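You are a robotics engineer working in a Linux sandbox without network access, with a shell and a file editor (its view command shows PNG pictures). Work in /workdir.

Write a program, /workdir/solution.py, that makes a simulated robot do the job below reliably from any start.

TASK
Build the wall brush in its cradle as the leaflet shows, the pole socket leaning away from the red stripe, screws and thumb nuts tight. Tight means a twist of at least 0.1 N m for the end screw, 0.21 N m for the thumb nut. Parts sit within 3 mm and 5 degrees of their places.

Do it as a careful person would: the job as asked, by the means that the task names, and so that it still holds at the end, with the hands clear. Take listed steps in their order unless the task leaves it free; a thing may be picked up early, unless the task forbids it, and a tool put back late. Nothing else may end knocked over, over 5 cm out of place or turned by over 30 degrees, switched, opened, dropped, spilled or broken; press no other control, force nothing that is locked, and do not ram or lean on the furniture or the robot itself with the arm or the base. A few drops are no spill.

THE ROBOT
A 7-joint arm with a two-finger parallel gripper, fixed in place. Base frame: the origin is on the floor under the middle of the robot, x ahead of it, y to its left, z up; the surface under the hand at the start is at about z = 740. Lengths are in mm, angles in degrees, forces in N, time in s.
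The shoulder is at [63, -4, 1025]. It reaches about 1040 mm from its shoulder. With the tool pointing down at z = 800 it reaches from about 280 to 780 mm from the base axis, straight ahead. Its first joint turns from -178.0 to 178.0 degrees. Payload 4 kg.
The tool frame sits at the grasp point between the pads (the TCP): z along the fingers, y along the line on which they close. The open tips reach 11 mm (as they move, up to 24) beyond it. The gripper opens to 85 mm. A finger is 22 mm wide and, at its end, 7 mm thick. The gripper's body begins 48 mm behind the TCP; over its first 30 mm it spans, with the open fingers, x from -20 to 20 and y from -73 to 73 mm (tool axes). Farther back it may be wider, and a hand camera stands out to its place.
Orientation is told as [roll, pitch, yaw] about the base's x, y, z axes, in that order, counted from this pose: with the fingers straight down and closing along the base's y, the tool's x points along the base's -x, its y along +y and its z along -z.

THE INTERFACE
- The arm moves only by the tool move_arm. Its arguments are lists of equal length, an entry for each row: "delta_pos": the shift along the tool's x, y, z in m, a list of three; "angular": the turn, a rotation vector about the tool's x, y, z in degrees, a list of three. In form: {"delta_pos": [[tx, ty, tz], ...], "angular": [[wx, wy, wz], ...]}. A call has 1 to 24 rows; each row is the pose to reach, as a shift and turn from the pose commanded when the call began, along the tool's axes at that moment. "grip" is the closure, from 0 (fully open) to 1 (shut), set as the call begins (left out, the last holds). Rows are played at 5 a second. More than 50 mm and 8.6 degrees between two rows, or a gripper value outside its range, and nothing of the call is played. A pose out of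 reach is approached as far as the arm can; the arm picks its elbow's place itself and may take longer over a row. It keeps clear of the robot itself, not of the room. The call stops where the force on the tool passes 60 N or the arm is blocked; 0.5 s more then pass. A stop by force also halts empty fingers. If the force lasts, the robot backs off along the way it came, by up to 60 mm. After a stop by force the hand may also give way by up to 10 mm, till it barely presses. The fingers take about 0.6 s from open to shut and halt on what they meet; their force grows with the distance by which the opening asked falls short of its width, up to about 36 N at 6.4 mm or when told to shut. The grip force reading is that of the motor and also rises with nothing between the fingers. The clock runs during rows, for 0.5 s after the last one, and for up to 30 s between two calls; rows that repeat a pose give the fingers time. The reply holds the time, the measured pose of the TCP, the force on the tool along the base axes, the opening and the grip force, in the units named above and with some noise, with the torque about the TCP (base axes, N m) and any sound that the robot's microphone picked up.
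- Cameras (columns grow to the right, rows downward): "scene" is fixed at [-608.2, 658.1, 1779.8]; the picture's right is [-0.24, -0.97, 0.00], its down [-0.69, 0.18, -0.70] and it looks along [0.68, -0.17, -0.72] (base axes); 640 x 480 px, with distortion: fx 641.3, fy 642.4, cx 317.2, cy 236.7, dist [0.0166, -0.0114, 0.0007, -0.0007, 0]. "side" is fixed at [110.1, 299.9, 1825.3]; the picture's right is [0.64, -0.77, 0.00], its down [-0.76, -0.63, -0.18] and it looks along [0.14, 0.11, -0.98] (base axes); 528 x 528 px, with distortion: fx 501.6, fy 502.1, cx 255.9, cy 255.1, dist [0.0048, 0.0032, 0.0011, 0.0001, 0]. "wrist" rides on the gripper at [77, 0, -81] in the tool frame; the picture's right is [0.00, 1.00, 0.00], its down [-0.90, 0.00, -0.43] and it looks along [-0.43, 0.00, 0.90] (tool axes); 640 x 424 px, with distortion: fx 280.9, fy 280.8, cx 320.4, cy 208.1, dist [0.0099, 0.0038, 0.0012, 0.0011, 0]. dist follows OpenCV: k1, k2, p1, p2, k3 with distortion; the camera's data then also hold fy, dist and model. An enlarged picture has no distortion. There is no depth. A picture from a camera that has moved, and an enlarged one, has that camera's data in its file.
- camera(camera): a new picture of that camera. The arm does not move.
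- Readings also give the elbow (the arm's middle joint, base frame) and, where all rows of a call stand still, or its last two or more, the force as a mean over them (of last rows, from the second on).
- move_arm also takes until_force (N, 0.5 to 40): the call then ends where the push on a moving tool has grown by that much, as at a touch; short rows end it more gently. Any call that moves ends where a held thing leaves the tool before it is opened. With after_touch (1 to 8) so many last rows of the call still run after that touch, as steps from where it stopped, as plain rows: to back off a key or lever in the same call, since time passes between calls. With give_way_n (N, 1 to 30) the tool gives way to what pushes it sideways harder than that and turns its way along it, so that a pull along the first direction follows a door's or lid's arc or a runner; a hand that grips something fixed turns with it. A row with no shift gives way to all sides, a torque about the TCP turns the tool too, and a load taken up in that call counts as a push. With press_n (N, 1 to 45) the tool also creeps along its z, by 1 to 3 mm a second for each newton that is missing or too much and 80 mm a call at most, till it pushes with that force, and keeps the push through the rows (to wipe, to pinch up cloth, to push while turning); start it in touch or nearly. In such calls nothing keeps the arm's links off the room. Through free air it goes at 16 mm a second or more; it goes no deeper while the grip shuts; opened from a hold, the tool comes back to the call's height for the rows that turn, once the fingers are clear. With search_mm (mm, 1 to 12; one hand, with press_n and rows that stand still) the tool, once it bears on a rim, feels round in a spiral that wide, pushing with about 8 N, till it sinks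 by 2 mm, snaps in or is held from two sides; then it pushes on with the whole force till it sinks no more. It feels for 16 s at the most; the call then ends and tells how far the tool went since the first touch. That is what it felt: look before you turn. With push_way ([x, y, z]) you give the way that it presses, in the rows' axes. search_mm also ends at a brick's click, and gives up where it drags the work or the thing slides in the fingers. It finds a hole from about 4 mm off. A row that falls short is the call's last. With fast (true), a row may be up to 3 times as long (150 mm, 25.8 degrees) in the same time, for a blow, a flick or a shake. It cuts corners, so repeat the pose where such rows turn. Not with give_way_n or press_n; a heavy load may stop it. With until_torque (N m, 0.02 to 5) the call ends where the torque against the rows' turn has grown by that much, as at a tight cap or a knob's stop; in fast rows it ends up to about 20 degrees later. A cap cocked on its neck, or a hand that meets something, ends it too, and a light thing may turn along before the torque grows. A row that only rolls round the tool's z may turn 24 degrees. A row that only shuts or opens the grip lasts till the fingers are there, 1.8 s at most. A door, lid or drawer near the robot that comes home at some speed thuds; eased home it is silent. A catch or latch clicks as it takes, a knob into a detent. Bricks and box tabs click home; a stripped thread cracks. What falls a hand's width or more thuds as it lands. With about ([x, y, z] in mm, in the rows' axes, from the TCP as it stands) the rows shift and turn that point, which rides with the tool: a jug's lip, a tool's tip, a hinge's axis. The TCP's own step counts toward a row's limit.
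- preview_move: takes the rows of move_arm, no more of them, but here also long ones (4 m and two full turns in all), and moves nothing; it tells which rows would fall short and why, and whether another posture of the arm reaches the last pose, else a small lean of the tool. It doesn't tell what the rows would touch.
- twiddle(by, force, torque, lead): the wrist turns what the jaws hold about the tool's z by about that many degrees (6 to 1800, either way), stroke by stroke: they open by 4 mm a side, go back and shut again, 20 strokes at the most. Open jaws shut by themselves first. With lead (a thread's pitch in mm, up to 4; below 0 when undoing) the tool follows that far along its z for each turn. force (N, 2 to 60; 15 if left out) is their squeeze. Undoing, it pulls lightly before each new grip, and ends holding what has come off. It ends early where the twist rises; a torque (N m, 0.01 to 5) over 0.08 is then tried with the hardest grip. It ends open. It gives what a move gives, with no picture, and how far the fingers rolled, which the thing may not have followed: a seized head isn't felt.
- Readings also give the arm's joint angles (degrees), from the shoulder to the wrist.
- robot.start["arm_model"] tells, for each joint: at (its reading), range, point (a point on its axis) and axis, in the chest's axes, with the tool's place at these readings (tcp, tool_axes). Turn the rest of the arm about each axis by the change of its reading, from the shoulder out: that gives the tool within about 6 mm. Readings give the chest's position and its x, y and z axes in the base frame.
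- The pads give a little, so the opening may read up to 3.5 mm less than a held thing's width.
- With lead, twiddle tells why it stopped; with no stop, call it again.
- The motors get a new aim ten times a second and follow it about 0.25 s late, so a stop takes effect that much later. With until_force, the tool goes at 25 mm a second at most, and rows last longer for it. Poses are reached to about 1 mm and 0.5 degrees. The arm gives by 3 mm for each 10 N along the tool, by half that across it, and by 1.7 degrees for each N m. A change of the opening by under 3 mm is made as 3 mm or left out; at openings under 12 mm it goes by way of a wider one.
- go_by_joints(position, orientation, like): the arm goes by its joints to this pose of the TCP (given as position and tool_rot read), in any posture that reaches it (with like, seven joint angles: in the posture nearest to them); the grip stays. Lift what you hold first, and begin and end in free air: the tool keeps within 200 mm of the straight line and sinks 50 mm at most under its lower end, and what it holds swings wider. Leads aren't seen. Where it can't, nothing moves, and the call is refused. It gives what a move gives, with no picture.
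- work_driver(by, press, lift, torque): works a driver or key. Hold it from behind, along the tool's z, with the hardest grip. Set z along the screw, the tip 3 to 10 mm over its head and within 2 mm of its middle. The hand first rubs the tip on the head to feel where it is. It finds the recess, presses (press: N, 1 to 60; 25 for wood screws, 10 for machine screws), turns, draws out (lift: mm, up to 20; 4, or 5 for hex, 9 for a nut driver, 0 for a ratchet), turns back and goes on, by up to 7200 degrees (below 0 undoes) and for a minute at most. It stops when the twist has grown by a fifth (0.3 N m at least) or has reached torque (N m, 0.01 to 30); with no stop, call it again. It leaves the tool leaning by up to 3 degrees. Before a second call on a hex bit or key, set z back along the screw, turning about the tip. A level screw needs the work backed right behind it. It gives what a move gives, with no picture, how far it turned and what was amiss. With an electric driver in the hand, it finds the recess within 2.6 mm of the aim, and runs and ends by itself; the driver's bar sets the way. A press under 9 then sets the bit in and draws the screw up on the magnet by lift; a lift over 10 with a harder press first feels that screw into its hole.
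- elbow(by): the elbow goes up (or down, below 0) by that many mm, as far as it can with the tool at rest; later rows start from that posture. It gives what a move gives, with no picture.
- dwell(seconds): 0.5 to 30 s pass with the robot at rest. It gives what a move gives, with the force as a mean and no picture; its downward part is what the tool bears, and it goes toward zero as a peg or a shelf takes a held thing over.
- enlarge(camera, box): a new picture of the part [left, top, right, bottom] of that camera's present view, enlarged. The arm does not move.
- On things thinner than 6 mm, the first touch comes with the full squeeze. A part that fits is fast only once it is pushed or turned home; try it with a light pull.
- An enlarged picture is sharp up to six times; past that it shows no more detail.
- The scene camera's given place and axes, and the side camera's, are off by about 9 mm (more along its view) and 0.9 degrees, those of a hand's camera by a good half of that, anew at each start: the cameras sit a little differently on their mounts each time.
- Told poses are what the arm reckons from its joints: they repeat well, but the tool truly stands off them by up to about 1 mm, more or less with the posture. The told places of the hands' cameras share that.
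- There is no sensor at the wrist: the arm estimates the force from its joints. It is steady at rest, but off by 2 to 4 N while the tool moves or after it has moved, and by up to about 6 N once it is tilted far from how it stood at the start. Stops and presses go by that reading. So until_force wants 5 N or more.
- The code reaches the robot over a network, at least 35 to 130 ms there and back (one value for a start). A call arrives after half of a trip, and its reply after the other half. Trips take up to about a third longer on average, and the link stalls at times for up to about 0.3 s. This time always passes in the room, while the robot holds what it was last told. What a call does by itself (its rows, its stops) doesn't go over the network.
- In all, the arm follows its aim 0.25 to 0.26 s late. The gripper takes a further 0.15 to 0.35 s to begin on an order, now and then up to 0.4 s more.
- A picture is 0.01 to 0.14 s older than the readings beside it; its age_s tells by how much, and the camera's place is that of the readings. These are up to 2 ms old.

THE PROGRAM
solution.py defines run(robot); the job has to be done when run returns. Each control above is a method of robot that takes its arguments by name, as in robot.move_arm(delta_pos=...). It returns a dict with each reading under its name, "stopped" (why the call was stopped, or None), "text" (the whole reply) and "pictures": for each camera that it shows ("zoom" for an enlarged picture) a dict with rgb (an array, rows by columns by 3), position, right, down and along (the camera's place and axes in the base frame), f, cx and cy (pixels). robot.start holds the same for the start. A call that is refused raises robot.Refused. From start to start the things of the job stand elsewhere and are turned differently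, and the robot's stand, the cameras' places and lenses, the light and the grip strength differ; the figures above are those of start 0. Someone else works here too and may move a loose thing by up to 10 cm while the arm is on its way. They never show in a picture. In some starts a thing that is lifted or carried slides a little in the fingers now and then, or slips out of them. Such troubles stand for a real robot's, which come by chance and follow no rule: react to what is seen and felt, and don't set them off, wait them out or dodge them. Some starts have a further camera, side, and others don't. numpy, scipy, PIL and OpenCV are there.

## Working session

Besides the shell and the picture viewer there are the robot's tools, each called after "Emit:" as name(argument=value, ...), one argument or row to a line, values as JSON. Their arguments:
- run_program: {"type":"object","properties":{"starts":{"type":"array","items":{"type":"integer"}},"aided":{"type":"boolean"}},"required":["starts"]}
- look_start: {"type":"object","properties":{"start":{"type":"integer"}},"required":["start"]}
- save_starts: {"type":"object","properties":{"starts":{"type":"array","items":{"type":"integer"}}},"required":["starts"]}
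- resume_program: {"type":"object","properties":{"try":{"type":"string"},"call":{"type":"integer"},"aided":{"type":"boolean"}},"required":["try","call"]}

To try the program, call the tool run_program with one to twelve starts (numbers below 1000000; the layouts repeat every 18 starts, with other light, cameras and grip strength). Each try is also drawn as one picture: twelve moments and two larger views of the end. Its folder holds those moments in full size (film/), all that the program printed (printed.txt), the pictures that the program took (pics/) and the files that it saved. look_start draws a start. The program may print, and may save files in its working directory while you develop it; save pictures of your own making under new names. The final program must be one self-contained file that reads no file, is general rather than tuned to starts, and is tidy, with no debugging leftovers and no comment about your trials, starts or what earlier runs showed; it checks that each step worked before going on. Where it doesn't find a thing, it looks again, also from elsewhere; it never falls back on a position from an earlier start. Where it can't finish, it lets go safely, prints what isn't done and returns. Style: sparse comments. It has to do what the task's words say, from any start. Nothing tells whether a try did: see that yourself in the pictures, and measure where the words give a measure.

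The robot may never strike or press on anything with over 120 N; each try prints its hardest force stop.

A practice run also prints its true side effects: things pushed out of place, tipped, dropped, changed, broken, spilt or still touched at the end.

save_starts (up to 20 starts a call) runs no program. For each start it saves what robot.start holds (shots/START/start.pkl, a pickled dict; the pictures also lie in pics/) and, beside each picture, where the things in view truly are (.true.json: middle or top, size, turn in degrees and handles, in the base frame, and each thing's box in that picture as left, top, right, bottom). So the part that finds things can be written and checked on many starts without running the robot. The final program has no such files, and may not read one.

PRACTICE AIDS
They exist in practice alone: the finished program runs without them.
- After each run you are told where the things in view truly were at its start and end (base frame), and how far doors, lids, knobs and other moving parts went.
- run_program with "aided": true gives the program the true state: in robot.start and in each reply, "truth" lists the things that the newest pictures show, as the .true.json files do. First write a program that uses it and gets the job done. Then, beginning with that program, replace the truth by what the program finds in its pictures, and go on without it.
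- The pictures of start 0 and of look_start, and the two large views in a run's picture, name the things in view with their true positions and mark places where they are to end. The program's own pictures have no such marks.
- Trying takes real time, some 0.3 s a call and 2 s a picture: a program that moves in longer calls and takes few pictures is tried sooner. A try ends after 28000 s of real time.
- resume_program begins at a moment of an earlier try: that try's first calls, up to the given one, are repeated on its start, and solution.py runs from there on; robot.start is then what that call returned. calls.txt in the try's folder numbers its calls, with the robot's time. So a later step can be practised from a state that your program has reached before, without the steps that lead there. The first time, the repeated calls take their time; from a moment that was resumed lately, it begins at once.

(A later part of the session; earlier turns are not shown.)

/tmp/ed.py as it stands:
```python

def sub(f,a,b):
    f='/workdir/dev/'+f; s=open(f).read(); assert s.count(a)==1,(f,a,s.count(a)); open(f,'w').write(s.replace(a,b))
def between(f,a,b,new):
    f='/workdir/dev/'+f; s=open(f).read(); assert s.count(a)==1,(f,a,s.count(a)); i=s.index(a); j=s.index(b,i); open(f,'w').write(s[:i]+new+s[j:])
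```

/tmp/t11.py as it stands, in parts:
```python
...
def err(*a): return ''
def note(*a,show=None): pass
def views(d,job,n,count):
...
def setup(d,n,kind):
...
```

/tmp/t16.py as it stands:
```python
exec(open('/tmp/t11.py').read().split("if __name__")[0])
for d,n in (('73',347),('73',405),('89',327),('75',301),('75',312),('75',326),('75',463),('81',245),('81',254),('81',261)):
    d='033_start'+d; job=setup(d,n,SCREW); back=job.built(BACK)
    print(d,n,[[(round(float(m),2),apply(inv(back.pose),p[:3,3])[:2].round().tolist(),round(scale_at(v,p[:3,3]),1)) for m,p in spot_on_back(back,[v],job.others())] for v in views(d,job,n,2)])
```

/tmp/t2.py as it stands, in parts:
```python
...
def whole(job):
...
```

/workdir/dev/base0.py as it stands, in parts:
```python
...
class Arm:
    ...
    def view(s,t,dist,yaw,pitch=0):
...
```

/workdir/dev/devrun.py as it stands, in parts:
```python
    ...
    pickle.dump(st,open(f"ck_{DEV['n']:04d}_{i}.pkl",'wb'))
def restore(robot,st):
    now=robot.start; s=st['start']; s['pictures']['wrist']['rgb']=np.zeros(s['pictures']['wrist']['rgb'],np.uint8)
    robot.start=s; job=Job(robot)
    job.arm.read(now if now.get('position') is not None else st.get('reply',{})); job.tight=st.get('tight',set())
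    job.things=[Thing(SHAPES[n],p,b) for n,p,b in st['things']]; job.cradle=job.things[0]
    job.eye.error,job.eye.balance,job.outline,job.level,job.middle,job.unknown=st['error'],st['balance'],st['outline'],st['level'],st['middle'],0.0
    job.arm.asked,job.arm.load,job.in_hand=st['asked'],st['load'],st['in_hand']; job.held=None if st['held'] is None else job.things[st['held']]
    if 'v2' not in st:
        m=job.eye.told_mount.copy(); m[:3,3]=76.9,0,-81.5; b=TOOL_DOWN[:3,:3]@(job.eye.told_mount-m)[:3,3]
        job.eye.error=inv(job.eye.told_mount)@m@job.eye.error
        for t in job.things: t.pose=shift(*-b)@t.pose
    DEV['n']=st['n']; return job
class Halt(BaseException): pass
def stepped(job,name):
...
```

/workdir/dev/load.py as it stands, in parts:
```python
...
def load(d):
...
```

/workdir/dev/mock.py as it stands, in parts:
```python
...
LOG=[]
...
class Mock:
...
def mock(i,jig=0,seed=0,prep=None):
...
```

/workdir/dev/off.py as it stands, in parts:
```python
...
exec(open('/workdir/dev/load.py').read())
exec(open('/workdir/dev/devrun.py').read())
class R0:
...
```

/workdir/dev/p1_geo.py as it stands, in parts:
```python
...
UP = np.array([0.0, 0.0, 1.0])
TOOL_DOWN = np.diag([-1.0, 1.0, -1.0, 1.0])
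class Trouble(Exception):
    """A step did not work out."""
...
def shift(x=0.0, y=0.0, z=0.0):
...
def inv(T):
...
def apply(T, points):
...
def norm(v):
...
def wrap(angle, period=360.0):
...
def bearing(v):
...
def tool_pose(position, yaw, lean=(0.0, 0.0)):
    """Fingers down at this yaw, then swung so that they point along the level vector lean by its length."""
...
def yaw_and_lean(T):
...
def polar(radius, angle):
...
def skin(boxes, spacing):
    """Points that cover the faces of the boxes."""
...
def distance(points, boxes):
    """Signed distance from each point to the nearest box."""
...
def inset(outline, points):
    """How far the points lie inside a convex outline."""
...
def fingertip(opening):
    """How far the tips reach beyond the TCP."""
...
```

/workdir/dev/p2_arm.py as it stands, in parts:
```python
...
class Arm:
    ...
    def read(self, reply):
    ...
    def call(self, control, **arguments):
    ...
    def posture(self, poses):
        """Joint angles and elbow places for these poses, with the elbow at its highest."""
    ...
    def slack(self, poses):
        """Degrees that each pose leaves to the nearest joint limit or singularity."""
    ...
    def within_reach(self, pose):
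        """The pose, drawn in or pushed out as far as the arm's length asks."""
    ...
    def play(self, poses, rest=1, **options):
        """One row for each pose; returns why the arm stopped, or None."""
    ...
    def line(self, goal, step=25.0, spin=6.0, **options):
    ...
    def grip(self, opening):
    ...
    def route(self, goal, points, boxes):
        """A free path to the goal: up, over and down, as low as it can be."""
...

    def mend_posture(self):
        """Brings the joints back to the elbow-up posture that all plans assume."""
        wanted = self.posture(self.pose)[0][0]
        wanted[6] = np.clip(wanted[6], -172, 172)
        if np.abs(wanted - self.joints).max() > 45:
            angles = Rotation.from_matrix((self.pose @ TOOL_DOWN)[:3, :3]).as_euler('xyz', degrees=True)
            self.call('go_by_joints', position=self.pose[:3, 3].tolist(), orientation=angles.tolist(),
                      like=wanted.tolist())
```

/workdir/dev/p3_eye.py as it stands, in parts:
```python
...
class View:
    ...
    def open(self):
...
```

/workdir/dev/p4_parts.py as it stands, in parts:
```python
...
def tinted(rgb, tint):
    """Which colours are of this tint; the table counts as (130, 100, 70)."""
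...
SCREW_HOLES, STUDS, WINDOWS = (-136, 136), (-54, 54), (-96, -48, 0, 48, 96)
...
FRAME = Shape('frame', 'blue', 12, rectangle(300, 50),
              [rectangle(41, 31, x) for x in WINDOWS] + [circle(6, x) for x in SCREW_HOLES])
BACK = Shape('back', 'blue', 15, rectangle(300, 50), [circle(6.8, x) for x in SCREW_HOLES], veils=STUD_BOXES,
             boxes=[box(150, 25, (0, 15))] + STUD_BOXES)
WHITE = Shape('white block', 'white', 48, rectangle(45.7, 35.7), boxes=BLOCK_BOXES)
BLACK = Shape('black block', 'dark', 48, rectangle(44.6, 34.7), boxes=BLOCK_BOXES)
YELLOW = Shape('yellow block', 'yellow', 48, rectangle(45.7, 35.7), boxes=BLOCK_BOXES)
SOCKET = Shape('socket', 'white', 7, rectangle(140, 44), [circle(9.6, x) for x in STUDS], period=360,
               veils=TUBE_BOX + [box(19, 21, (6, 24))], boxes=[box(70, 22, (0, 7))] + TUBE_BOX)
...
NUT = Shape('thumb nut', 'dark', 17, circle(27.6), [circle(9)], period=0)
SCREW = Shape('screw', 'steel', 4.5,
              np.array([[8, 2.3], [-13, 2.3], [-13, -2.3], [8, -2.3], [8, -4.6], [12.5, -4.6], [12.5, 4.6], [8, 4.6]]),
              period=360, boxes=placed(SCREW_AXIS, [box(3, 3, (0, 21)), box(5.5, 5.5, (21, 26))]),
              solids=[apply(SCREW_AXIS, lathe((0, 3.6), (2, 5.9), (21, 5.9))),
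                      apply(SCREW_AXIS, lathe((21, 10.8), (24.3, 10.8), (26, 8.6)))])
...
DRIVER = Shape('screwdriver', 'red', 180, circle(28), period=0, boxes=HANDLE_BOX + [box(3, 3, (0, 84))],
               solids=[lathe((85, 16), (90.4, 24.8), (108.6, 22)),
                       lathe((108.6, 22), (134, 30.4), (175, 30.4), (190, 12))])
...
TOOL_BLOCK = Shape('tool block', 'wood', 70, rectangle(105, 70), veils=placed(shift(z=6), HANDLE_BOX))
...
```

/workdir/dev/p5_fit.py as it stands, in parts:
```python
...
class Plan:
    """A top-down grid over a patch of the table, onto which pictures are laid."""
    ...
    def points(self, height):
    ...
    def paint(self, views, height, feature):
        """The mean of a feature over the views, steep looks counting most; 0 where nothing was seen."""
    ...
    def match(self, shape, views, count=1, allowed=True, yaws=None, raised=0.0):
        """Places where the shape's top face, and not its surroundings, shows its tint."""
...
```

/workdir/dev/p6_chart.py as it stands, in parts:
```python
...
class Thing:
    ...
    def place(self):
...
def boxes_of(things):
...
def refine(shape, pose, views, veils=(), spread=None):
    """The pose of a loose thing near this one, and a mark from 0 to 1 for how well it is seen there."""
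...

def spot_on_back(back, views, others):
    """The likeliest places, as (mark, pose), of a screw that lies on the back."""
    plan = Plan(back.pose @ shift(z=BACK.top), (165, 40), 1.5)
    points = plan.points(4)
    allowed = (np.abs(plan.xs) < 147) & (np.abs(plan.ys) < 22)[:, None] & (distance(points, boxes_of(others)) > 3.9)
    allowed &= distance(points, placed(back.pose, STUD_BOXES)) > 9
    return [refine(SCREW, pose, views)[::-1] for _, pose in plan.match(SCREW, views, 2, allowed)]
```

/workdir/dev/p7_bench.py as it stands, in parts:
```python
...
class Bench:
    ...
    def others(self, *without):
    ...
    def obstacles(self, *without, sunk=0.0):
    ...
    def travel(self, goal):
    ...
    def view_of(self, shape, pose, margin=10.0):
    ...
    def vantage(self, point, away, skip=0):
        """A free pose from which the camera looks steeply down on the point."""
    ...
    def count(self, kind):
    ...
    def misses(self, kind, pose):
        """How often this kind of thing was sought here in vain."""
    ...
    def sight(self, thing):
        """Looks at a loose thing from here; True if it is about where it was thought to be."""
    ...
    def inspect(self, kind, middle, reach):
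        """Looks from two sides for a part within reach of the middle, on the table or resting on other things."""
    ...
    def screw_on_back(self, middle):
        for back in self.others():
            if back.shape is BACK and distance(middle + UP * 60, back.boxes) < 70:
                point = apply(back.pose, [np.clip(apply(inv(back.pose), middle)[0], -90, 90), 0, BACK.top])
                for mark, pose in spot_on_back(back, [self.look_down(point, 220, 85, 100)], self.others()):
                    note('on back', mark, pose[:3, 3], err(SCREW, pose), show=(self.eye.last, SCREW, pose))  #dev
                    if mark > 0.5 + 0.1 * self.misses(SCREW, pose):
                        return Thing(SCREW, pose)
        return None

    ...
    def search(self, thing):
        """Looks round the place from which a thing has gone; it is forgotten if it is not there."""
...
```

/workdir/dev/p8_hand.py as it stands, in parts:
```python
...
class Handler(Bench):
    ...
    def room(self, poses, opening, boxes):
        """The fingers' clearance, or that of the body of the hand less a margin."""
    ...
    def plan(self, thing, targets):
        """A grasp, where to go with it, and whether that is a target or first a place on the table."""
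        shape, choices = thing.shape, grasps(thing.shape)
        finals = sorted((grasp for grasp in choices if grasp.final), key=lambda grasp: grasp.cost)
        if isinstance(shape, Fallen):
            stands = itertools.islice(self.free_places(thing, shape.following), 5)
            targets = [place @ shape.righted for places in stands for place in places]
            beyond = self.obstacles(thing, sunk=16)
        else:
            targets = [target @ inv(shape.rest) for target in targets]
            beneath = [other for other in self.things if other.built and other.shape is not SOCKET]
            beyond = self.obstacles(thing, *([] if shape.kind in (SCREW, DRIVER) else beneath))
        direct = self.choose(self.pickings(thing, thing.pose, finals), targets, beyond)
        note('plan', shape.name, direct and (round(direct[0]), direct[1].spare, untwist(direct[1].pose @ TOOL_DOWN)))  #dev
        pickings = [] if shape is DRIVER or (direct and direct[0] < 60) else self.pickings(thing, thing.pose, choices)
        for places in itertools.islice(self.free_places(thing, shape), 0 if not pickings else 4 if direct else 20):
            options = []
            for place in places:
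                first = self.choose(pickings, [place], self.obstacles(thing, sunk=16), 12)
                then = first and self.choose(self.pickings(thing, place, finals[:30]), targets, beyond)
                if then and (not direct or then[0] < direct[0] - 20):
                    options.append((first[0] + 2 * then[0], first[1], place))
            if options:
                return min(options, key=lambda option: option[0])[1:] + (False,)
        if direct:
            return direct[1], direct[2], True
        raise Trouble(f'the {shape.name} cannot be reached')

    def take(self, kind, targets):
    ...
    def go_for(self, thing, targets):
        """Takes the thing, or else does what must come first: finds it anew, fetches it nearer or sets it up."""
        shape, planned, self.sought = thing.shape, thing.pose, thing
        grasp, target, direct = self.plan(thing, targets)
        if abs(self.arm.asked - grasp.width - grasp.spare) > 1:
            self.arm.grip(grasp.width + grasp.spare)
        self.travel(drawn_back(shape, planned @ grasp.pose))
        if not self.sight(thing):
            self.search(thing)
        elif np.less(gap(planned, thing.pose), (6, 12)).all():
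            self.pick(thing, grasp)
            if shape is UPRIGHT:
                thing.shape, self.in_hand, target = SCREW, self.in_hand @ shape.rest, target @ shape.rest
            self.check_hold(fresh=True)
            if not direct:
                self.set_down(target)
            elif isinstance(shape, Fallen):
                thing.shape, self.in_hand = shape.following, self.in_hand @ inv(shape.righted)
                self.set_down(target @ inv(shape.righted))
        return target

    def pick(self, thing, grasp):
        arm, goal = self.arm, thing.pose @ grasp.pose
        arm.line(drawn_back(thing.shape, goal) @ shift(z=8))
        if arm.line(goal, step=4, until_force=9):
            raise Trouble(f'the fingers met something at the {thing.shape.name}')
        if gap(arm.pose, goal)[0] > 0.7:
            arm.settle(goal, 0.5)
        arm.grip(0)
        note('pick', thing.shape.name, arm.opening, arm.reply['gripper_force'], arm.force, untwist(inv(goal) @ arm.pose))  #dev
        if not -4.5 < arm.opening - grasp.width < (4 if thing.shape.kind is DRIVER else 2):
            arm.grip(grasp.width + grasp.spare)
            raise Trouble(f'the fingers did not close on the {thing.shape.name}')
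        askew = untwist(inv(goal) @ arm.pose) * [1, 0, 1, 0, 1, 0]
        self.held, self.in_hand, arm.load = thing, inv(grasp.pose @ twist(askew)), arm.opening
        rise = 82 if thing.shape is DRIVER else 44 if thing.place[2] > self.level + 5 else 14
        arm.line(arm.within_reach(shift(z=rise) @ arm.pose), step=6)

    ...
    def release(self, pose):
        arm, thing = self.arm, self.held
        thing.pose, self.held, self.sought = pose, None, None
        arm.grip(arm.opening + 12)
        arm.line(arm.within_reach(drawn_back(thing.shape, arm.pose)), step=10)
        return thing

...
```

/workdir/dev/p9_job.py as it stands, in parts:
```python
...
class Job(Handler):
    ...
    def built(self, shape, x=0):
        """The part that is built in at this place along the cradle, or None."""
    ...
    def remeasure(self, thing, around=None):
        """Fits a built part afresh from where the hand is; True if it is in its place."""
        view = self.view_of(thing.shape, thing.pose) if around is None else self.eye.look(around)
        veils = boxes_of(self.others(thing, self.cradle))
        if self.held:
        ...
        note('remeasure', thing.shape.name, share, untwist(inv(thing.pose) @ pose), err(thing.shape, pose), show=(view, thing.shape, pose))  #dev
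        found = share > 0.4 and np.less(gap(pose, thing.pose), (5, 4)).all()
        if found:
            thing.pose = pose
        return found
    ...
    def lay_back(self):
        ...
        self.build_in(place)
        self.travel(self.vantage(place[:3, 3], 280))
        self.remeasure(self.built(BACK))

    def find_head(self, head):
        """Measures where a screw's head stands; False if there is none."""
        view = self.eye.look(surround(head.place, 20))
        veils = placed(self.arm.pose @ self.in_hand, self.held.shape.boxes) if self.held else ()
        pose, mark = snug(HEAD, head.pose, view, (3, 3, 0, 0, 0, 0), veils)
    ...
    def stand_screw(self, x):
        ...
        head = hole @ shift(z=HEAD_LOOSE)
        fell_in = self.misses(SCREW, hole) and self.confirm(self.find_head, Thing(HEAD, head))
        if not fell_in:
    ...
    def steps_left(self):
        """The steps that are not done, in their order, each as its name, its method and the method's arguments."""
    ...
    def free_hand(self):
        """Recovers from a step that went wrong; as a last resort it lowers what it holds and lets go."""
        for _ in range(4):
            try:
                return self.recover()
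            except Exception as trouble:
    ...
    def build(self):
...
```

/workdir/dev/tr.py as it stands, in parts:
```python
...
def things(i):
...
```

```bash
cd /workdir; cat > /tmp/e5.py <<'E'
exec(open('/tmp/ed.py').read())
s=open('/workdir/dev/p6_chart.py').read()
s=s[:s.index('def spot_on_back(')]+'''def spot_on_back(back, views, others):
    """The likeliest places, as (mark, pose), of a screw that lies on the back."""
    def allowed(points):
        x, y, _ = np.moveaxis(np.abs(apply(inv(back.pose), points)), -1, 0)
        clear = distance(points + 4 * UP, boxes_of(others)) > 3.9
        return clear & (x < 148) & (y < 21) & (np.hypot(x - STUDS[1], y) > 14)

    plan = Plan(back.pose @ shift(z=BACK.top), (165, 40), 1.5)
    found = [refine(SCREW, pose, views) for _, pose in plan.match(SCREW, views, 2, allowed(plan.points(0)))]
    return [(mark, pose) for pose, mark in found if allowed(pose[:3, 3])]
'''
open('/workdir/dev/p6_chart.py','w').write(s)
sub('p7_bench.py',"if mark > 0.5 + 0.1 * self.misses(SCREW, pose):","if mark > 0.4 + 0.1 * self.misses(SCREW, pose):")
s=open('/workdir/dev/p2_arm.py').read()
s=s[:s.index('    def mend_posture(')]+'''    def mend_posture(self):
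        """If the joints have left the elbow-up posture that all plans assume, rises and brings them back to it."""
        if np.abs(self.posture(self.pose)[0][0] - self.joints).max() < 45:
            return
        height, outward = self.shoulder[2] + 60, bearing(self.pose[:3, 3] - self.shoulder)
        self.line(self.within_reach(shift(z=max(height - self.pose[2, 3], 1)) @ self.pose))
        poses = [tool_pose([*(self.shoulder[:2] + polar(radius, outward)), height], outward + spin)
                 for radius in (500, 420, 580) for spin in (180, 110, 250)]
        for pose in poses:
            angles = Rotation.from_matrix((pose @ TOOL_DOWN)[:3, :3]).as_euler('xyz', degrees=True)
            with contextlib.suppress(Trouble):
                self.call('go_by_joints', position=pose[:3, 3].tolist(), orientation=angles.tolist(),
                          like=self.posture(pose)[0][0].tolist())
                return
'''
open('/workdir/dev/p2_arm.py','w').write(s)
sub('p2_arm.py',"""        for _ in range(4):
            path = self.route(goal, points, boxes)
""","""        if self.joints[5] < 0:
            self.mend_posture()
        for _ in range(4):
            path = self.route(goal, points, boxes)
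""")
sub('p8_hand.py','''        """A grasp, where to go with it, and whether that is a target or first a place on the table."""''','''        """A grasp, where to go with it, and whether that is a target or first a place on the table; or None."""''')
sub('p8_hand.py',"""        if direct:
            return direct[1], direct[2], True
        raise Trouble(f'the {shape.name} cannot be reached')
""","""        return direct and (direct[1], direct[2], True)

    def drag(self, thing):
        \"\"\"Draws a part that cannot be pinched toward free table, with the shut fingertips on its top.\"\"\"
        arm, cloud, boxes = self.arm, skin(thing.boxes, 8), boxes_of(self.others(thing))
        top = cloud[cloud[:, 2] > cloud[:, 2].max() - 4].mean(0)

        def space(way):
            rooms = [min(distance(cloud + t * way, boxes).min(), inset(self.outline, cloud + t * way).min(), 30)
                     for t in (0.15, 0.3, 0.6, 1)]
            return sum(rooms) - 0.1 * abs(norm((top + way - arm.shoulder)[:2]) - 560)

        def feasible(pose):
            stops = [pose @ shift(z=-40), pose, shift(*way) @ pose]
            return arm.slack(stops).min() > 3 and self.room(stops, 0, self.obstacles(thing, sunk=10)) > 1

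        way = max((np.r_[polar(45, angle), 0] for angle in range(0, 360, 15)), key=space)
        poses = (shift(z=11 * np.sin(np.radians(lean))) @ tool_pose(top, yaw, polar(lean, toward)) @ shift(z=-fingertip(0))
                 for lean in (0, 12, 24, 36) for toward in range(0, 360 if lean else 1, 45) for yaw in range(0, 360, 30))
        pose = next(filter(feasible, poses), None) if top[2] < self.level + 60 else None
        note('drag', thing.shape.name, top, way, pose is not None and yaw_and_lean(pose), err(thing.shape, thing.pose))  #dev
        if pose is None:
            raise Trouble(f'the {thing.shape.name} cannot be reached')
        arm.grip(0)
        self.travel(pose @ shift(z=-40))
        arm.line(shift(z=6) @ pose, step=8)
        arm.line(shift(z=self.level - top[2]) @ pose, step=2, until_force=6)
        arm.line(shift(*way) @ arm.pose, step=4, press_n=7, push_way=(-arm.pose[2, :3]).tolist())
        arm.line(arm.within_reach(shift(z=50) @ arm.pose), step=10)
        arm.grip(50)
""")
sub('p8_hand.py',"""        grasp, target, direct = self.plan(thing, targets)
        if abs""","""        plan = self.plan(thing, targets)
        if not plan:
            self.drag(thing)
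            return self.search(thing)
        grasp, target, direct = plan
        if abs""")
sub('p8_hand.py',"""        if not self.sight(thing):
            self.search(thing)
        elif""","""        if not self.sight(thing) and not thing.found_again:
            self.search(thing)
        elif""")
sub('p8_hand.py',"""        if not -4.5 < arm.opening - grasp.width < (4 if thing.shape.kind is DRIVER else 2):
""","""        if not -min(4.5, grasp.width / 5) < arm.opening - grasp.width < (4 if thing.shape.kind is DRIVER else 2):
""")
sub('p8_hand.py',"""        thing.pose, self.held, self.sought = pose, None, None
""","""        thing.pose, thing.found_again, self.held, self.sought = pose, False, None, None
""")
sub('p9_job.py',"""        self.travel(self.vantage(place[:3, 3], 280))
        self.remeasure(self.built(BACK))
""","""        self.travel(self.vantage(place[:3, 3], 280))
        back, middle = self.built(BACK), Plan(place, (120, 12), 4)
        if middle.paint([self.view_of(BACK, place)], BACK.top, lambda view: tinted(view.colours, 'not blue')).mean() > 0.5:
            back.built, self.sought = False, back
            raise Trouble('the back does not cover the blocks')
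        self.remeasure(back)
""")
sub('p9_job.py',"fell_in = self.misses(SCREW, hole) and self.confirm","fell_in = self.count(SCREW) < 2 and self.misses(SCREW, hole) and self.confirm")
E
python3 /tmp/e5.py; python3 /tmp/t16.py 2>&1 | sed 's/np.float64//g'; cat > /tmp/t17.py <<'E'
exec(open('/tmp/t11.py').read().split("if __name__")[0])
for d in sorted(os.listdir('/workdir/runs')):
    if not d.startswith(('032','033')): continue
    L=[l for l in open(f'/workdir/runs/{d}/notes.txt') if '== done the back' in l]
    if not L: continue
    n=int(L[0].split()[0]); job=setup(d,n,NUT); v=views(d,job,n,1); b=job.built(BACK)
    print(d[-2:],round(float(Plan(b.pose,(120,12),4).paint(v,BACK.top,lambda view: tinted(view.colours,'not blue')).mean()),2),end='; ')
E
python3 /tmp/t17.py; grep -c go_by_joints runs/03[23]*/notes.txt | tr '\n' ' ' | sed 's/runs.//g; s/.notes.txt//g'; cat dev/mock.py | head -60
```

```text
033_start73 347 [[(0.88, [-137.0, -3.0], (2.6))], [(0.19, [-137.0, -3.0], (2.8))]]
033_start73 405 [[], [(0.11, [128.0, 12.0], (2.5))]]
033_start89 327 [[(0.56, [142.0, 5.0], (2.8)), (0.0, [-114.0, -8.0], (2.2))], [(0.34, [143.0, 6.0], (2.8)), (-0.0, [99.0, 13.0], (2.7))]]
033_start75 301 [[(0.0, [-45.0, 11.0], (2.7))], [(0.14, [-122.0, 8.0], (2.6))]]
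033_start75 312 [[(0.0, [68.0, -4.0], (2.7)), (0.0, [-141.0, 20.0], (2.4))], []]
033_start75 326 [[], [(0.0, [-67.0, -4.0], (2.8)), (0.03, [77.0, -16.0], (2.8))]]
033_start75 463 [[(0.0, [-45.0, 11.0], (2.7))], []]
033_start81 245 [[(0.12, [43.0, 10.0], (2.8))], []]
033_start81 254 [[(0.06, [-127.0, 2.0], (3.1)), (0.0, [52.0, 19.0], (2.7))], [(0.0, [107.0, 20.0], (2.4))]]
033_start81 261 [[(0.0, [-60.0, 20.0], (2.9)), (0.02, [-108.0, 2.0], (3.0))], [(0.0, [117.0, -20.0], (2.3)), (0.0, [144.0, -21.0], (2.3))]]
58 0.03; 59 0.03; 63 0.05; 64 0.03; 65 0.24; 67 0.03; 70 0.03; 71 0.13; 72 0.17; 73 0.06; 74 0.03; 75 0.06; 76 0.03; 79 0.09; 81 0.15; 84 0.05; 89 0.03; 032_start56:0 032_start58:0 032_start59:0 032_start62:0 032_start63:0 032_start64:0 032_start65:0 032_start67:0 032_start68:0 032_start70:0 032_start71:0 032_start72:0 033_start73:0 033_start74:1 033_start75:0 033_start76:1 033_start77:5 033_start78:0 033_start79:0 033_start80:0 033_start81:0 033_start84:0 033_start87:0 033_start89:1 # dry run of the whole job on a kinematic mock with perfect perception
__name__='x'
exec(open('/workdir/dev/lay.py').read())
import sys,traceback
LOG=[]
def note(*a,show=None):
    if str(a[0]).startswith('TROUBLE'): LOG.append(' '.join(map(str,a)))
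def stepped(job,name): pass
def err(*a): return ''
_fit,_snug,_refine=fit,snug,refine
def fit(shape,pose,*a,**k): _fit(shape,pose,*a,**k); return pose,0.9
def snug(shape,pose,*a,**k): return pose,0.9
def refine(shape,pose,*a,**k): return pose,0.9
class Mock:
    Refused=type('Refused',(Exception,),{})
    def __init__(s,job): s.job=job; s.pose=job.arm.pose; s.w=85.; s.start=job.arm.robot.start; s.clock=0; s.turns=0; s.calls=0; s.minslack=99; s.q7=None
    def reply(s,**k):
        q,e=s.job.arm.posture(s.pose); s.calls+=1; s.clock+=0.6
        d=dict(position=s.pose[:3,3].tolist(),tool_rot=Rotation.from_matrix((s.pose@TOOL_DOWN)[:3,:3]).as_euler('xyz',degrees=True).tolist(),gripper_width=s.w,gripper_force=0,contact_force=[0,0,0],elbow=e[0],stopped=None,text='')
        d['joint angles']=q[0]; d.update(k); return d
    def move_arm(s,delta_pos,angular,grip=None,**k):
        rows=[twist(np.r_[np.array(p)*1000,a]) for p,a in zip(delta_pos,angular)]
        for a,b in zip([np.eye(4)]+rows,rows):
            d,an=gap(a,b)
            if d>50 or an>8.6: raise s.Refused(f'row too long {d:.1f} {an:.1f}')
        sl=s.job.arm.slack([s.pose@r for r in rows]).min()
        if sl<-6: LOG.append(f'slack {sl:.0f} in '+'>'.join(f.name for f in traceback.extract_stack()[-8:-3]))
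        s.pose=s.pose@rows[-1]; s.clock+=0.2*len(rows)
        if grip is not None: s.w=85*(1-grip) if grip<1 else s.width
        return s.reply()
    def elbow(s,by): return s.reply()
    def enlarge(s,camera,box):
        c=s.pose@s.job.eye.told_mount
        pic=dict(rgb=np.full((424,640,3),100,np.uint8),position=c[:3,3],right=c[:3,0],down=c[:3,1],along=c[:3,2],f=281,cx=320,cy=212)
        return s.reply(pictures={'zoom':pic})
    def work_driver(s,**k):
        tip=(s.pose@s.job.in_hand)[2,3]; s.pose=shift(z=808-tip)@s.pose; s.clock+=140
        return s.reply(stopped='the twist has grown')
    def twiddle(s,by,**k):
        s.turns+=by; s.clock+=3; s.w=36
        if s.turns>2300:
            if by<50: s.turns=0
            return s.reply(stopped='the twist at the wrist rose',**{'fingers rolled':3})
        s.pose=s.pose@turn(z=by)@shift(z=by/360*1.25); return s.reply(**{'fingers rolled':by})
_pick=Handler.pick
def pick(self,thing,grasp): self.arm.robot.width=grasp.width; _pick(self,thing,grasp)
Handler.pick=pick
def mock(i,jig=0,seed=0,prep=None):
    job=layout(i,np.random.default_rng(i+100+seed),jig); job.middle=bearing(job.cradle.place-job.arm.shoulder); m=job.arm.robot=Mock(job); LOG.clear(); t=time.time()
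    job.chart=lambda *a,**k:None
    def search(thing): LOG.append('search '+thing.shape.name)
    job.search=search
    if prep: prep(job)
    with contextlib.redirect_stdout(None): job.build()
    print(i,jig,[s[0] for s in job.steps_left()][:1],round(m.clock),m.calls,f'{time.time()-t:.0f}s',*[f'\n    {n}x {l[-500:]}' for l,n in collections.Counter(LOG).items()],flush=True)
    return job
if len(sys.argv)>1:
    for i in map(int,sys.argv[2:]): mock(i,int(sys.argv[1]))
```

```bash
cd /workdir; awk '$1>=333' runs/033_start84/notes.txt | sed -E 's/array//g; s/ +/ /g' | cut -c1-150 | head -14; n=$(grep '== done the back' runs/033_start84/notes.txt | cut -d' ' -f1); python3 dev/mont.py /tmp/m.png 3 0.7 $(ls runs/033_start84/fit_0*remeasure.jpg | awk -F'fit_' -v n=$n '$2+0>333 && $2+0<=n'); grep -h -B3 -A1 go_by_joints runs/033_start74/notes.txt runs/033_start76/notes.txt runs/033_start89/notes.txt | cut -c1-200
```

```text
335 sight back 0.47 [ -7.6 -3.2 -2.9 -19.9 -0.1 -0.1] [true [-15. -14.1 4.4] y0 t180]
335 plan back None
337 sight back 0.37 [ -5.3 -2.2 -10. 18. -7.3 3. ] [true [-11.8 -1.3 12.2] y-4 t180]
339 recognise [(0.77, 0, ([223., 524.])), (0.73, 0, ([199., 515.])), (0.66, 0, ([183., 509.])), (0.6, 0, ([258., 537.]))]
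339 plan back (25, 16, ([28.3, 0. , 24.7, 0. , 12. , 0. ]))
341 sight back 0.26 [-0.1 0.9 -8.4 2.8 -8.4 0.4] [true [-4.4 -2.5 26. ] y0 t180]
343 recognise [(0.79, 0, ([246., 532.])), (0.74, 0, ([199., 515.])), (0.72, 0, ([181., 508.])), (0.71, 0, ([229., 523.]))]
343 plan back (0, 16, ([ 0. , 0. , 22.9, 0. , 0. , 0. ]))
345 sight back 0.52 [ 0.1 0. 0. -0. 0. -0. ] [true [-31.5 -12. -18.7] y0 t180]
348 pick back 50.00 19.70 [ 1.3 -0.3 2.2] [ 0.3 -0.1 -0. -0.3 0. 0. ]
350 hold back 1.00 [ 0. 0. 0.7 -0. 0.2 -0. ] 1.00 [ 0. 0. 0.8 -0.1 0.2 -0. ] [true [-31. -12.2 -19.7] y0 t180]
353 hold back 1.00 [-0. 0. 0.2 -0. -0.1 0. ] 1.00 [-0. 0. 0.2 -0. -0.1 0. ] [true [-23.5 23.3 -19.9] y-0 t180]
359 lower back stopped in row 5: the force on [-1.1 1.2 -2.2] [ 0.1 -1.1 4. -0.1 0.2 0.4]
360 feel clock: 680.3 | position: [437.1, 366.9, 816.9] | tool_rot: [ None s: [48.3, 42.9, 7.3, 88.3, -7.1, 48.8, 97.3] | elbow: [254.9, 211.1, 1332.1
309 recognise [(0.68, 1, array([497., 272.])), (-0.14, 0, array([489., 272.]))]
309 == done recovery 538.60 64
309 plan screw (17, 16, array([ 15. ,  -0. ,  27.1,  31.3,  -0. , 177.3]))
315 go_by_joints {'position': [467.2, 269.7, 813.2], 'orientation': [9.8, -15.899999999999991, -36.0], 'like': [41.81519281757415, 35.0346122888529, 0.0, 111.65092001456499, 34.32445579797514, 23.8448
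317 sight screw 1.00 [1.  0.5 0.  0.  0.  2.9] [true [ 0.5 -0.8 -1.3] y-118 t82]
--
0 mode 3
3 go_by_joints {'position': [466.1, 19.7, 1089.8], 'orientation': [0.0, 0.0, 0.0], 'like': [2.805404322029705, 12.938994001910052, 0.0, 83.5974609887688, 0.0, 83.46354500932117, 172.0]} clock: 5.3 | p
37 calibrated [-2.1 -1.2 -4.9  0.2 -0.6 -0.3] [470.6 398.7 740.   -0.   -0.  -45.1] 1.00 8
--
0 mode 2
3 go_by_joints {'position': [530.4, -8.5, 1090.0], 'orientation': [0.0, -0.09999999999999377, 0.0], 'like': [-1.0366169372662977, 21.735392871369818, 0.0, 71.2235306740585, -0.001811719582603103, 86.9
42 calibrated [-0.7 -2.3 -3.5 -0.5  0.2 -0.2] [465.5 201.2 740.    0.    0.  -89.9] 1.00 8
```

View /tmp/m.png

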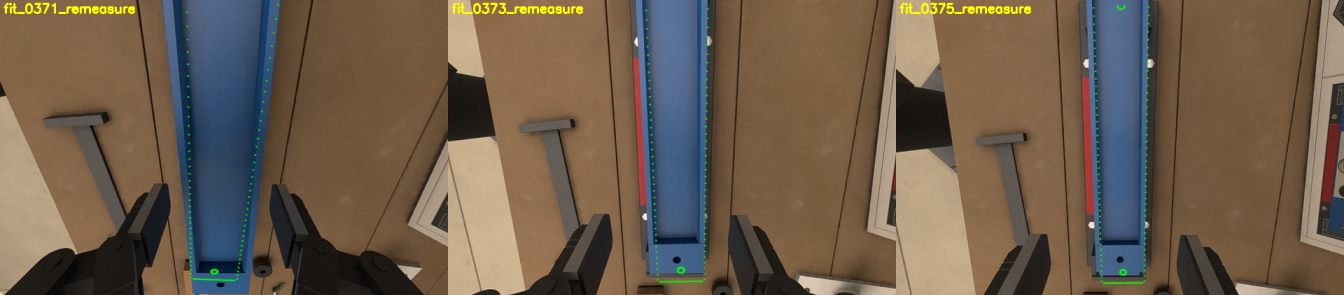

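```bash
cd /workdir; for d in runs/03[23]_*; do grep -B2 '== done the back' $d/notes.txt | grep remeasure | awk '{printf "%s ",$4}'; echo -n "| "; done; echo; cat runs/03[23]_*/notes.txt | grep remeasure | sed -E 's/^[0-9]+ remeasure ([a-z ]+) ([0-9.]+) .*/\1:\2/' | awk -F: '$2<0.7' | sort | tr '\n' ';'
```

```text
| 1.00 1.00 | 1.00 0.99 | | 1.00 0.99 | 1.00 0.99 | 1.00 0.99 | 1.00 0.98 | | 1.00 1.00 | 1.00 1.00 | 1.00 1.00 | 1.00 0.98 | 1.00 1.00 | 1.00 1.00 | 0.99 1.00 | | | 0.98 0.98 | | 1.00 0.98 | 0.45 0.28 | | 1.00 1.00 | 
back:0.12;back:0.27;back:0.28;back:0.30;back:0.45;back:0.65;back:0.66;black block:0.57;frame:0.44;frame:0.61;frame:0.64;frame:0.69;frame:0.69;socket:0.46;
```

```bash
cd /workdir; cat > /tmp/e6.py <<'E'
exec(open('/tmp/ed.py').read())
between('p9_job.py',"        back, middle = self.built(BACK), Plan(","    def find_head","""        self.remeasure(self.built(BACK))

""")
sub('p9_job.py',"found = share > 0.4 and np.less","found = share > (0.6 if thing.shape is BACK else 0.4) and np.less")
E
python3 /tmp/e6.py; grep -h -B4 -A3 "remeasure socket 0.46" runs/03[23]_*/notes.txt | cut -c1-170; cat > dev/sab.py <<'E'

MAXT, MAXC = 10, 800
def experiment(job):
    seed=int(job.eye.whole['rgb'].sum()); rnd=np.random.default_rng(seed); arm=job.arm
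    import os
    mode=MODES.get(tuple(np.round(arm.pose[:2,3]/10).astype(int).tolist()),int(rnd.integers(4)))
    left={0:[FRAME,BLACK,YELLOW,BACK,SCREW,NUT],1:[WHITE,BLACK,BLACK,WHITE,SOCKET],2:[SCREW,SCREW,SOCKET,NUT,NUT],3:[BLACK,DRIVER,NUT],4:[NUT,NUT]}[mode]
    note('mode',mode,arm.pose[:2,3]); job.tight|=set(SCREW_HOLES[:1] if mode==3 else SCREW_HOLES)|set(STUDS)
    plain=arm.travel; last=[None]
    def travel(goal,points,boxes):
        th=job.held
        if th and th.shape in left and last[0]!=job.steps_left()[0][0]:
            path=arm.route(goal,points,boxes); P=np.array([(p@job.in_hand)[:3,3] for p in [arm.pose]+path])
            run=14+np.cumsum(norm(np.diff(P,axis=0))); at=rnd.uniform(80,230)
            if run[-1]>at:
                i=int(np.searchsorted(run,at)); left.remove(th.shape); last[0]=job.steps_left()[0][0]
                if i>2: plain(path[i-2],points,boxes)
                arm.load=None; arm.asked=arm.opening+14
                arm.play(path[max(i-1,0):i+1],rest=2,grip=float(1-arm.asked/85)); note('DROP',th.shape.name,apply(inv(job.cradle.pose),P[i+1]),P[i+1])
                raise Trouble('it slipped from the fingers')
        plain(goal,points,boxes)
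    arm.travel=travel
    anew=job.chart_anew; n=[0]
    def chart_anew(reason):
        n[0]+=1
        if n[0]>2: raise Halt
        anew(reason)
    job.chart_anew=chart_anew
    if mode==4:
        plan=job.plan; todo=[WHITE,BLACK,SCREW,NUT]; flipped=[]
        def plan2(thing,targets):
            if thing.shape.kind in todo: todo.remove(thing.shape.kind); return None
            if thing.shape is YELLOW and not flipped:
                flipped.append(1); p=tool_pose([*(arm.shoulder[:2]+polar(500,job.middle)),1085],job.middle+180,polar(40,job.middle)); job.travel(p)
                q=arm.posture(p)[0][0]; q[4]=wrap(q[4]+170); q[5]*=-1; q[6]=wrap(q[6]+170)
                with contextlib.suppress(Trouble): arm.call('go_by_joints',position=p[:3,3].tolist(),orientation=Rotation.from_matrix((p@TOOL_DOWN)[:3,:3]).as_euler('xyz',degrees=True).tolist(),like=q.tolist())
                note('FLIP',arm.joints)
            return plan(thing,targets)
        job.plan=plan2
    job.build()
MODES={}
E
python3 - <<'E'
import pickle,glob
for i in range(18):
    s=pickle.load(open(f'/workdir/shots/{i}/start.pkl','rb')); print(i,s['position'][:2],end='; ')
E
grep -h " mode " runs/033_*/notes.txt | tr '\n' ' '; for d in runs/033_*; do head -1 $d/moves.txt | sed -E 's/.*-> (\[[^]]*\]).*/\1/'; done | tr '\n' ' '
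```

```text
486 hold socket 1.00 [-2.5  1.4 -0.2  0.3 -0.3 -5.2] 1.00 [-2.6  2.   0.5  1.2 -0.2 -5.4] [true [-1.1 -0.   0.9] y-0 t1]
489 hold socket 0.94 [-0.  -0.   0.1  0.2  0.1 -0.1] 0.94 [-0.3  0.6  0.9  1.   0.1 -0.1] [true [-0.   0.7  0.6] y-0 t1]
490 remeasure back 0.27 [ 0.   1.7 -0.   0.  -0.  -0.6] [true [-83.9 -41.9 -51.5] y0 t0]
498 lower socket None [-0.4  0.6  0.9] [ 1.  -0.1 -3.6 -0.  -0.1 -0. ]
501 remeasure socket 0.46 [-0.7  2.5 -0.   0.   0.  -0.2] [true [ 0.3 -1.8 -4.7] y-0 t0]
501 == done the socket 935.80 125
501 plan thumb nut (0, 16, array([  0. ,   0. ,  29.6,   0. ,   0. , 180. ]))
506 sight thumb nut 0.98 [-0.3  0.   0.   0.   0.  -0. ] [true [ 0.6 -0.8  0.5] y0 t0]
0 [366.1, 277.5]; 1 [450.0, 93.3]; 2 [314.0, 278.0]; 3 [178.4, 381.0]; 4 [454.4, 28.1]; 5 [387.6, 255.4]; 6 [57.3, 456.3]; 7 [487.1, 241.0]; 8 [381.2, 257.4]; 9 [175.7, 424.8]; 10 [448.7, 99.7]; 11 [292.3, 355.1]; 12 [469.7, -9.4]; 13 [240.5, 392.3]; 14 [431.4, 63.3]; 15 [396.2, 233.1]; 16 [167.1, 336.5]; 17 [177.1, 441.0]; 0 mode 0 0 mode 2 0 mode 0 0 mode 3 0 mode 3 0 mode 3 0 mode 2 0 mode 3 0 mode 2 0 mode 0 0 mode 3 0 mode 2 [380.4, 255.9, 1090.3] [235.9, 395.2, 1089.8] [451.5, 267.7, 1090.2] [466.1, 19.2, 1089.8] [166.6, 399.0, 1090.3] [136.6, 438.5, 1089.8] [443.2, 292.9, 1090.3] [24.0, 375.4, 1093.5] [462.9, 284.2, 1090.0] [356.9, 290.5, 1094.9] [457.3, 40.9, 1090.2] [530.1, -8.3, 1090.4] 
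```

```bash
cd /workdir; cat > /tmp/t18.py <<'E'
import sys; sys.argv=sys.argv[:1]
exec(open('/workdir/dev/mock.py').read())
src=open('/workdir/dev/devrun.py').read(); exec(src[:src.index('def err(')]); exec(src[src.index('def restore('):src.index('class Halt')])
def note(*a,show=None): print('  ',*a)
class R0: start={}; Refused=Exception
for ck in ('033_start89/ck_0435*','033_start74/ck_0456*','033_start74/ck_046*'):
    f=sorted(glob.glob('/workdir/runs/'+ck))[0]; job=restore(R0(),pickle.load(open(f,'rb'))); m=job.arm.robot=Mock(job); m.width=0; LOG.clear()
    th=[t for t in job.things if isinstance(t.shape,Fallen)]; print(f,[(t.shape.name,t.place) for t in th])
    for t in th:
        t0=time.time(); print(job.plan(t,[])); job.drag(t); print(time.time()-t0,m.calls,LOG)
for kind in (SCREW,NUT,WHITE,FRAME,BACK,SOCKET,DRIVER,TOOL_BLOCK):
    job=restore(R0(),pickle.load(open(f,'rb'))); m=job.arm.robot=Mock(job); m.width=0; LOG.clear()
    t=Thing(kind,job.cradle.pose@shift(100,-60)); job.things.append(t); t0=time.time()
    def note(*a,show=None): pass
    job.search(t); job.inspect(kind,t.place,25); print(kind.name,m.calls,round(time.time()-t0),LOG)
E
python3 /tmp/t18.py 2>&1 | cut -c1-250; cat > /tmp/t19.py <<'E'
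import sys; sys.argv=sys.argv[:1]
exec(open('/workdir/dev/mock.py').read())
def prep(job): job.tight|=set(SCREW_HOLES)
mock(3,0,prep=prep)
E
python3 /tmp/t19.py
```

```text
/workdir/runs/033_start89/ck_0435_15.pkl [('fallen thumb nut', array([358.6, 298.6, 740. ]))]
   plan fallen thumb nut None
None
   drag fallen thumb nut [358.6 298.7 757. ] [ 31.8 -31.8   0. ] (0.0, array([0., 0.])) 
0.8276176452636719 11 ['slack -13 in <module>>drag>grip', 'slack -7 in <module>>drag>travel>travel']
Traceback (most recent call last):
  File "/tmp/t18.py", line 7, in <module>
    f=sorted(glob.glob('/workdir/runs/'+ck))[0]; job=restore(R0(),pickle.load(open(f,'rb'))); m=job.arm.robot=Mock(job); m.width=0; LOG.clear()
      ~~~~~~~~~~~~~~~~~~~~~~~~~~~~~~~~~~~~~~^^^
IndexError: list index out of range
3 0 [] 854 398 17s
```

Emit:
save_starts(
  starts=[90,91,93,94,96,97,99,101,102,104,105,107],
)

```text
shots/90: start.pkl, pics/000_scene.true.json, pics/000_wrist.true.json, pics/000_side.true.json
shots/91: start.pkl, pics/000_scene.true.json, pics/000_wrist.true.json, pics/000_side.true.json
shots/93: start.pkl, pics/000_scene.true.json, pics/000_wrist.true.json, pics/000_side.true.json
shots/94: start.pkl, pics/000_scene.true.json, pics/000_wrist.true.json, pics/000_side.true.json
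shots/96: start.pkl, pics/000_scene.true.json, pics/000_wrist.true.json, pics/000_side.true.json
shots/97: start.pkl, pics/000_scene.true.json, pics/000_wrist.true.json, pics/000_side.true.json
shots/99: start.pkl, pics/000_scene.true.json, pics/000_wrist.true.json, pics/000_side.true.json
shots/101: start.pkl, pics/000_scene.true.json, pics/000_wrist.true.json, pics/000_side.true.json
shots/102: start.pkl, pics/000_scene.true.json, pics/000_wrist.true.json, pics/000_side.true.json
shots/104: start.pkl, pics/000_scene.true.json, pics/000_wrist.true.json, pics/000_side.true.json
shots/105: start.pkl, pics/000_scene.true.json, pics/000_wrist.true.json, pics/000_side.true.json
shots/107: start.pkl, pics/000_scene.true.json, pics/000_wrist.true.json, pics/000_side.true.json
```

```bash
cd /workdir; sed -i "s#'033_start74/ck_0456\*',##" /tmp/t18.py; python3 /tmp/t18.py 2>&1 | cut -c1-250; python3 - <<'E'
import pickle,numpy as np
M={}
for i,m in zip([90,91,93,94,96,97,99,101,102,104,105,107],[3,0,2,1,4,3,0,2,1,3,0,2]):
    s=pickle.load(open(f'/workdir/shots/{i}/start.pkl','rb')); M[tuple(s['position'][:2])]=m
s=open('/workdir/dev/sab.py').read()
s=s.replace("mode=MODES.get(tuple(np.round(arm.pose[:2,3]/10).astype(int).tolist()),int(rnd.integers(4)))","mode=MODES[min(MODES,key=lambda p:norm(arm.pose[:2,3]-p))]")
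s=s[:s.index('MODES={')]+f'MODES={M}\n'; open('/workdir/dev/sab.py','w').write(s); print(M)
E
python3 dev/build.py dev dev/sab.py && echo built
```

```text
/workdir/runs/033_start89/ck_0435_15.pkl [('fallen thumb nut', array([358.6, 298.6, 740. ]))]
   plan fallen thumb nut None
None
   drag fallen thumb nut [358.6 298.7 757. ] [ 31.8 -31.8   0. ] (0.0, array([0., 0.])) 
1.5540292263031006 11 ['slack -13 in <module>>drag>grip', 'slack -7 in <module>>drag>travel>travel']
/workdir/runs/033_start74/ck_0461_18.pkl [('fallen thumb nut', array([646.4, 541.7, 740. ]))]
   plan fallen thumb nut None
None
   drag fallen thumb nut [646.4 541.6 767.7] [-31.8 -31.8   0. ] (0.0, array([24.,  0.])) 
1.3419253826141357 8 []
screw 17 4 []
thumb nut 29 20 []
white block 12 18 []
frame 12 21 []
back 12 21 []
socket 12 39 []
screwdriver 9 2 []
tool block 9 1 []
{(194.7, 416.8): 3, (227.6, 399.2): 0, (136.5, 419.6): 2, (434.8, 203.8): 1, (325.2, 325.2): 4, (67.5, 369.9): 3, (159.3, 431.3): 0, (326.6, 324.5): 2, (358.7, 288.0): 1, (433.3, 154.4): 3, (408.7, 218.8): 0, (522.2, -149.6): 2}
built
```

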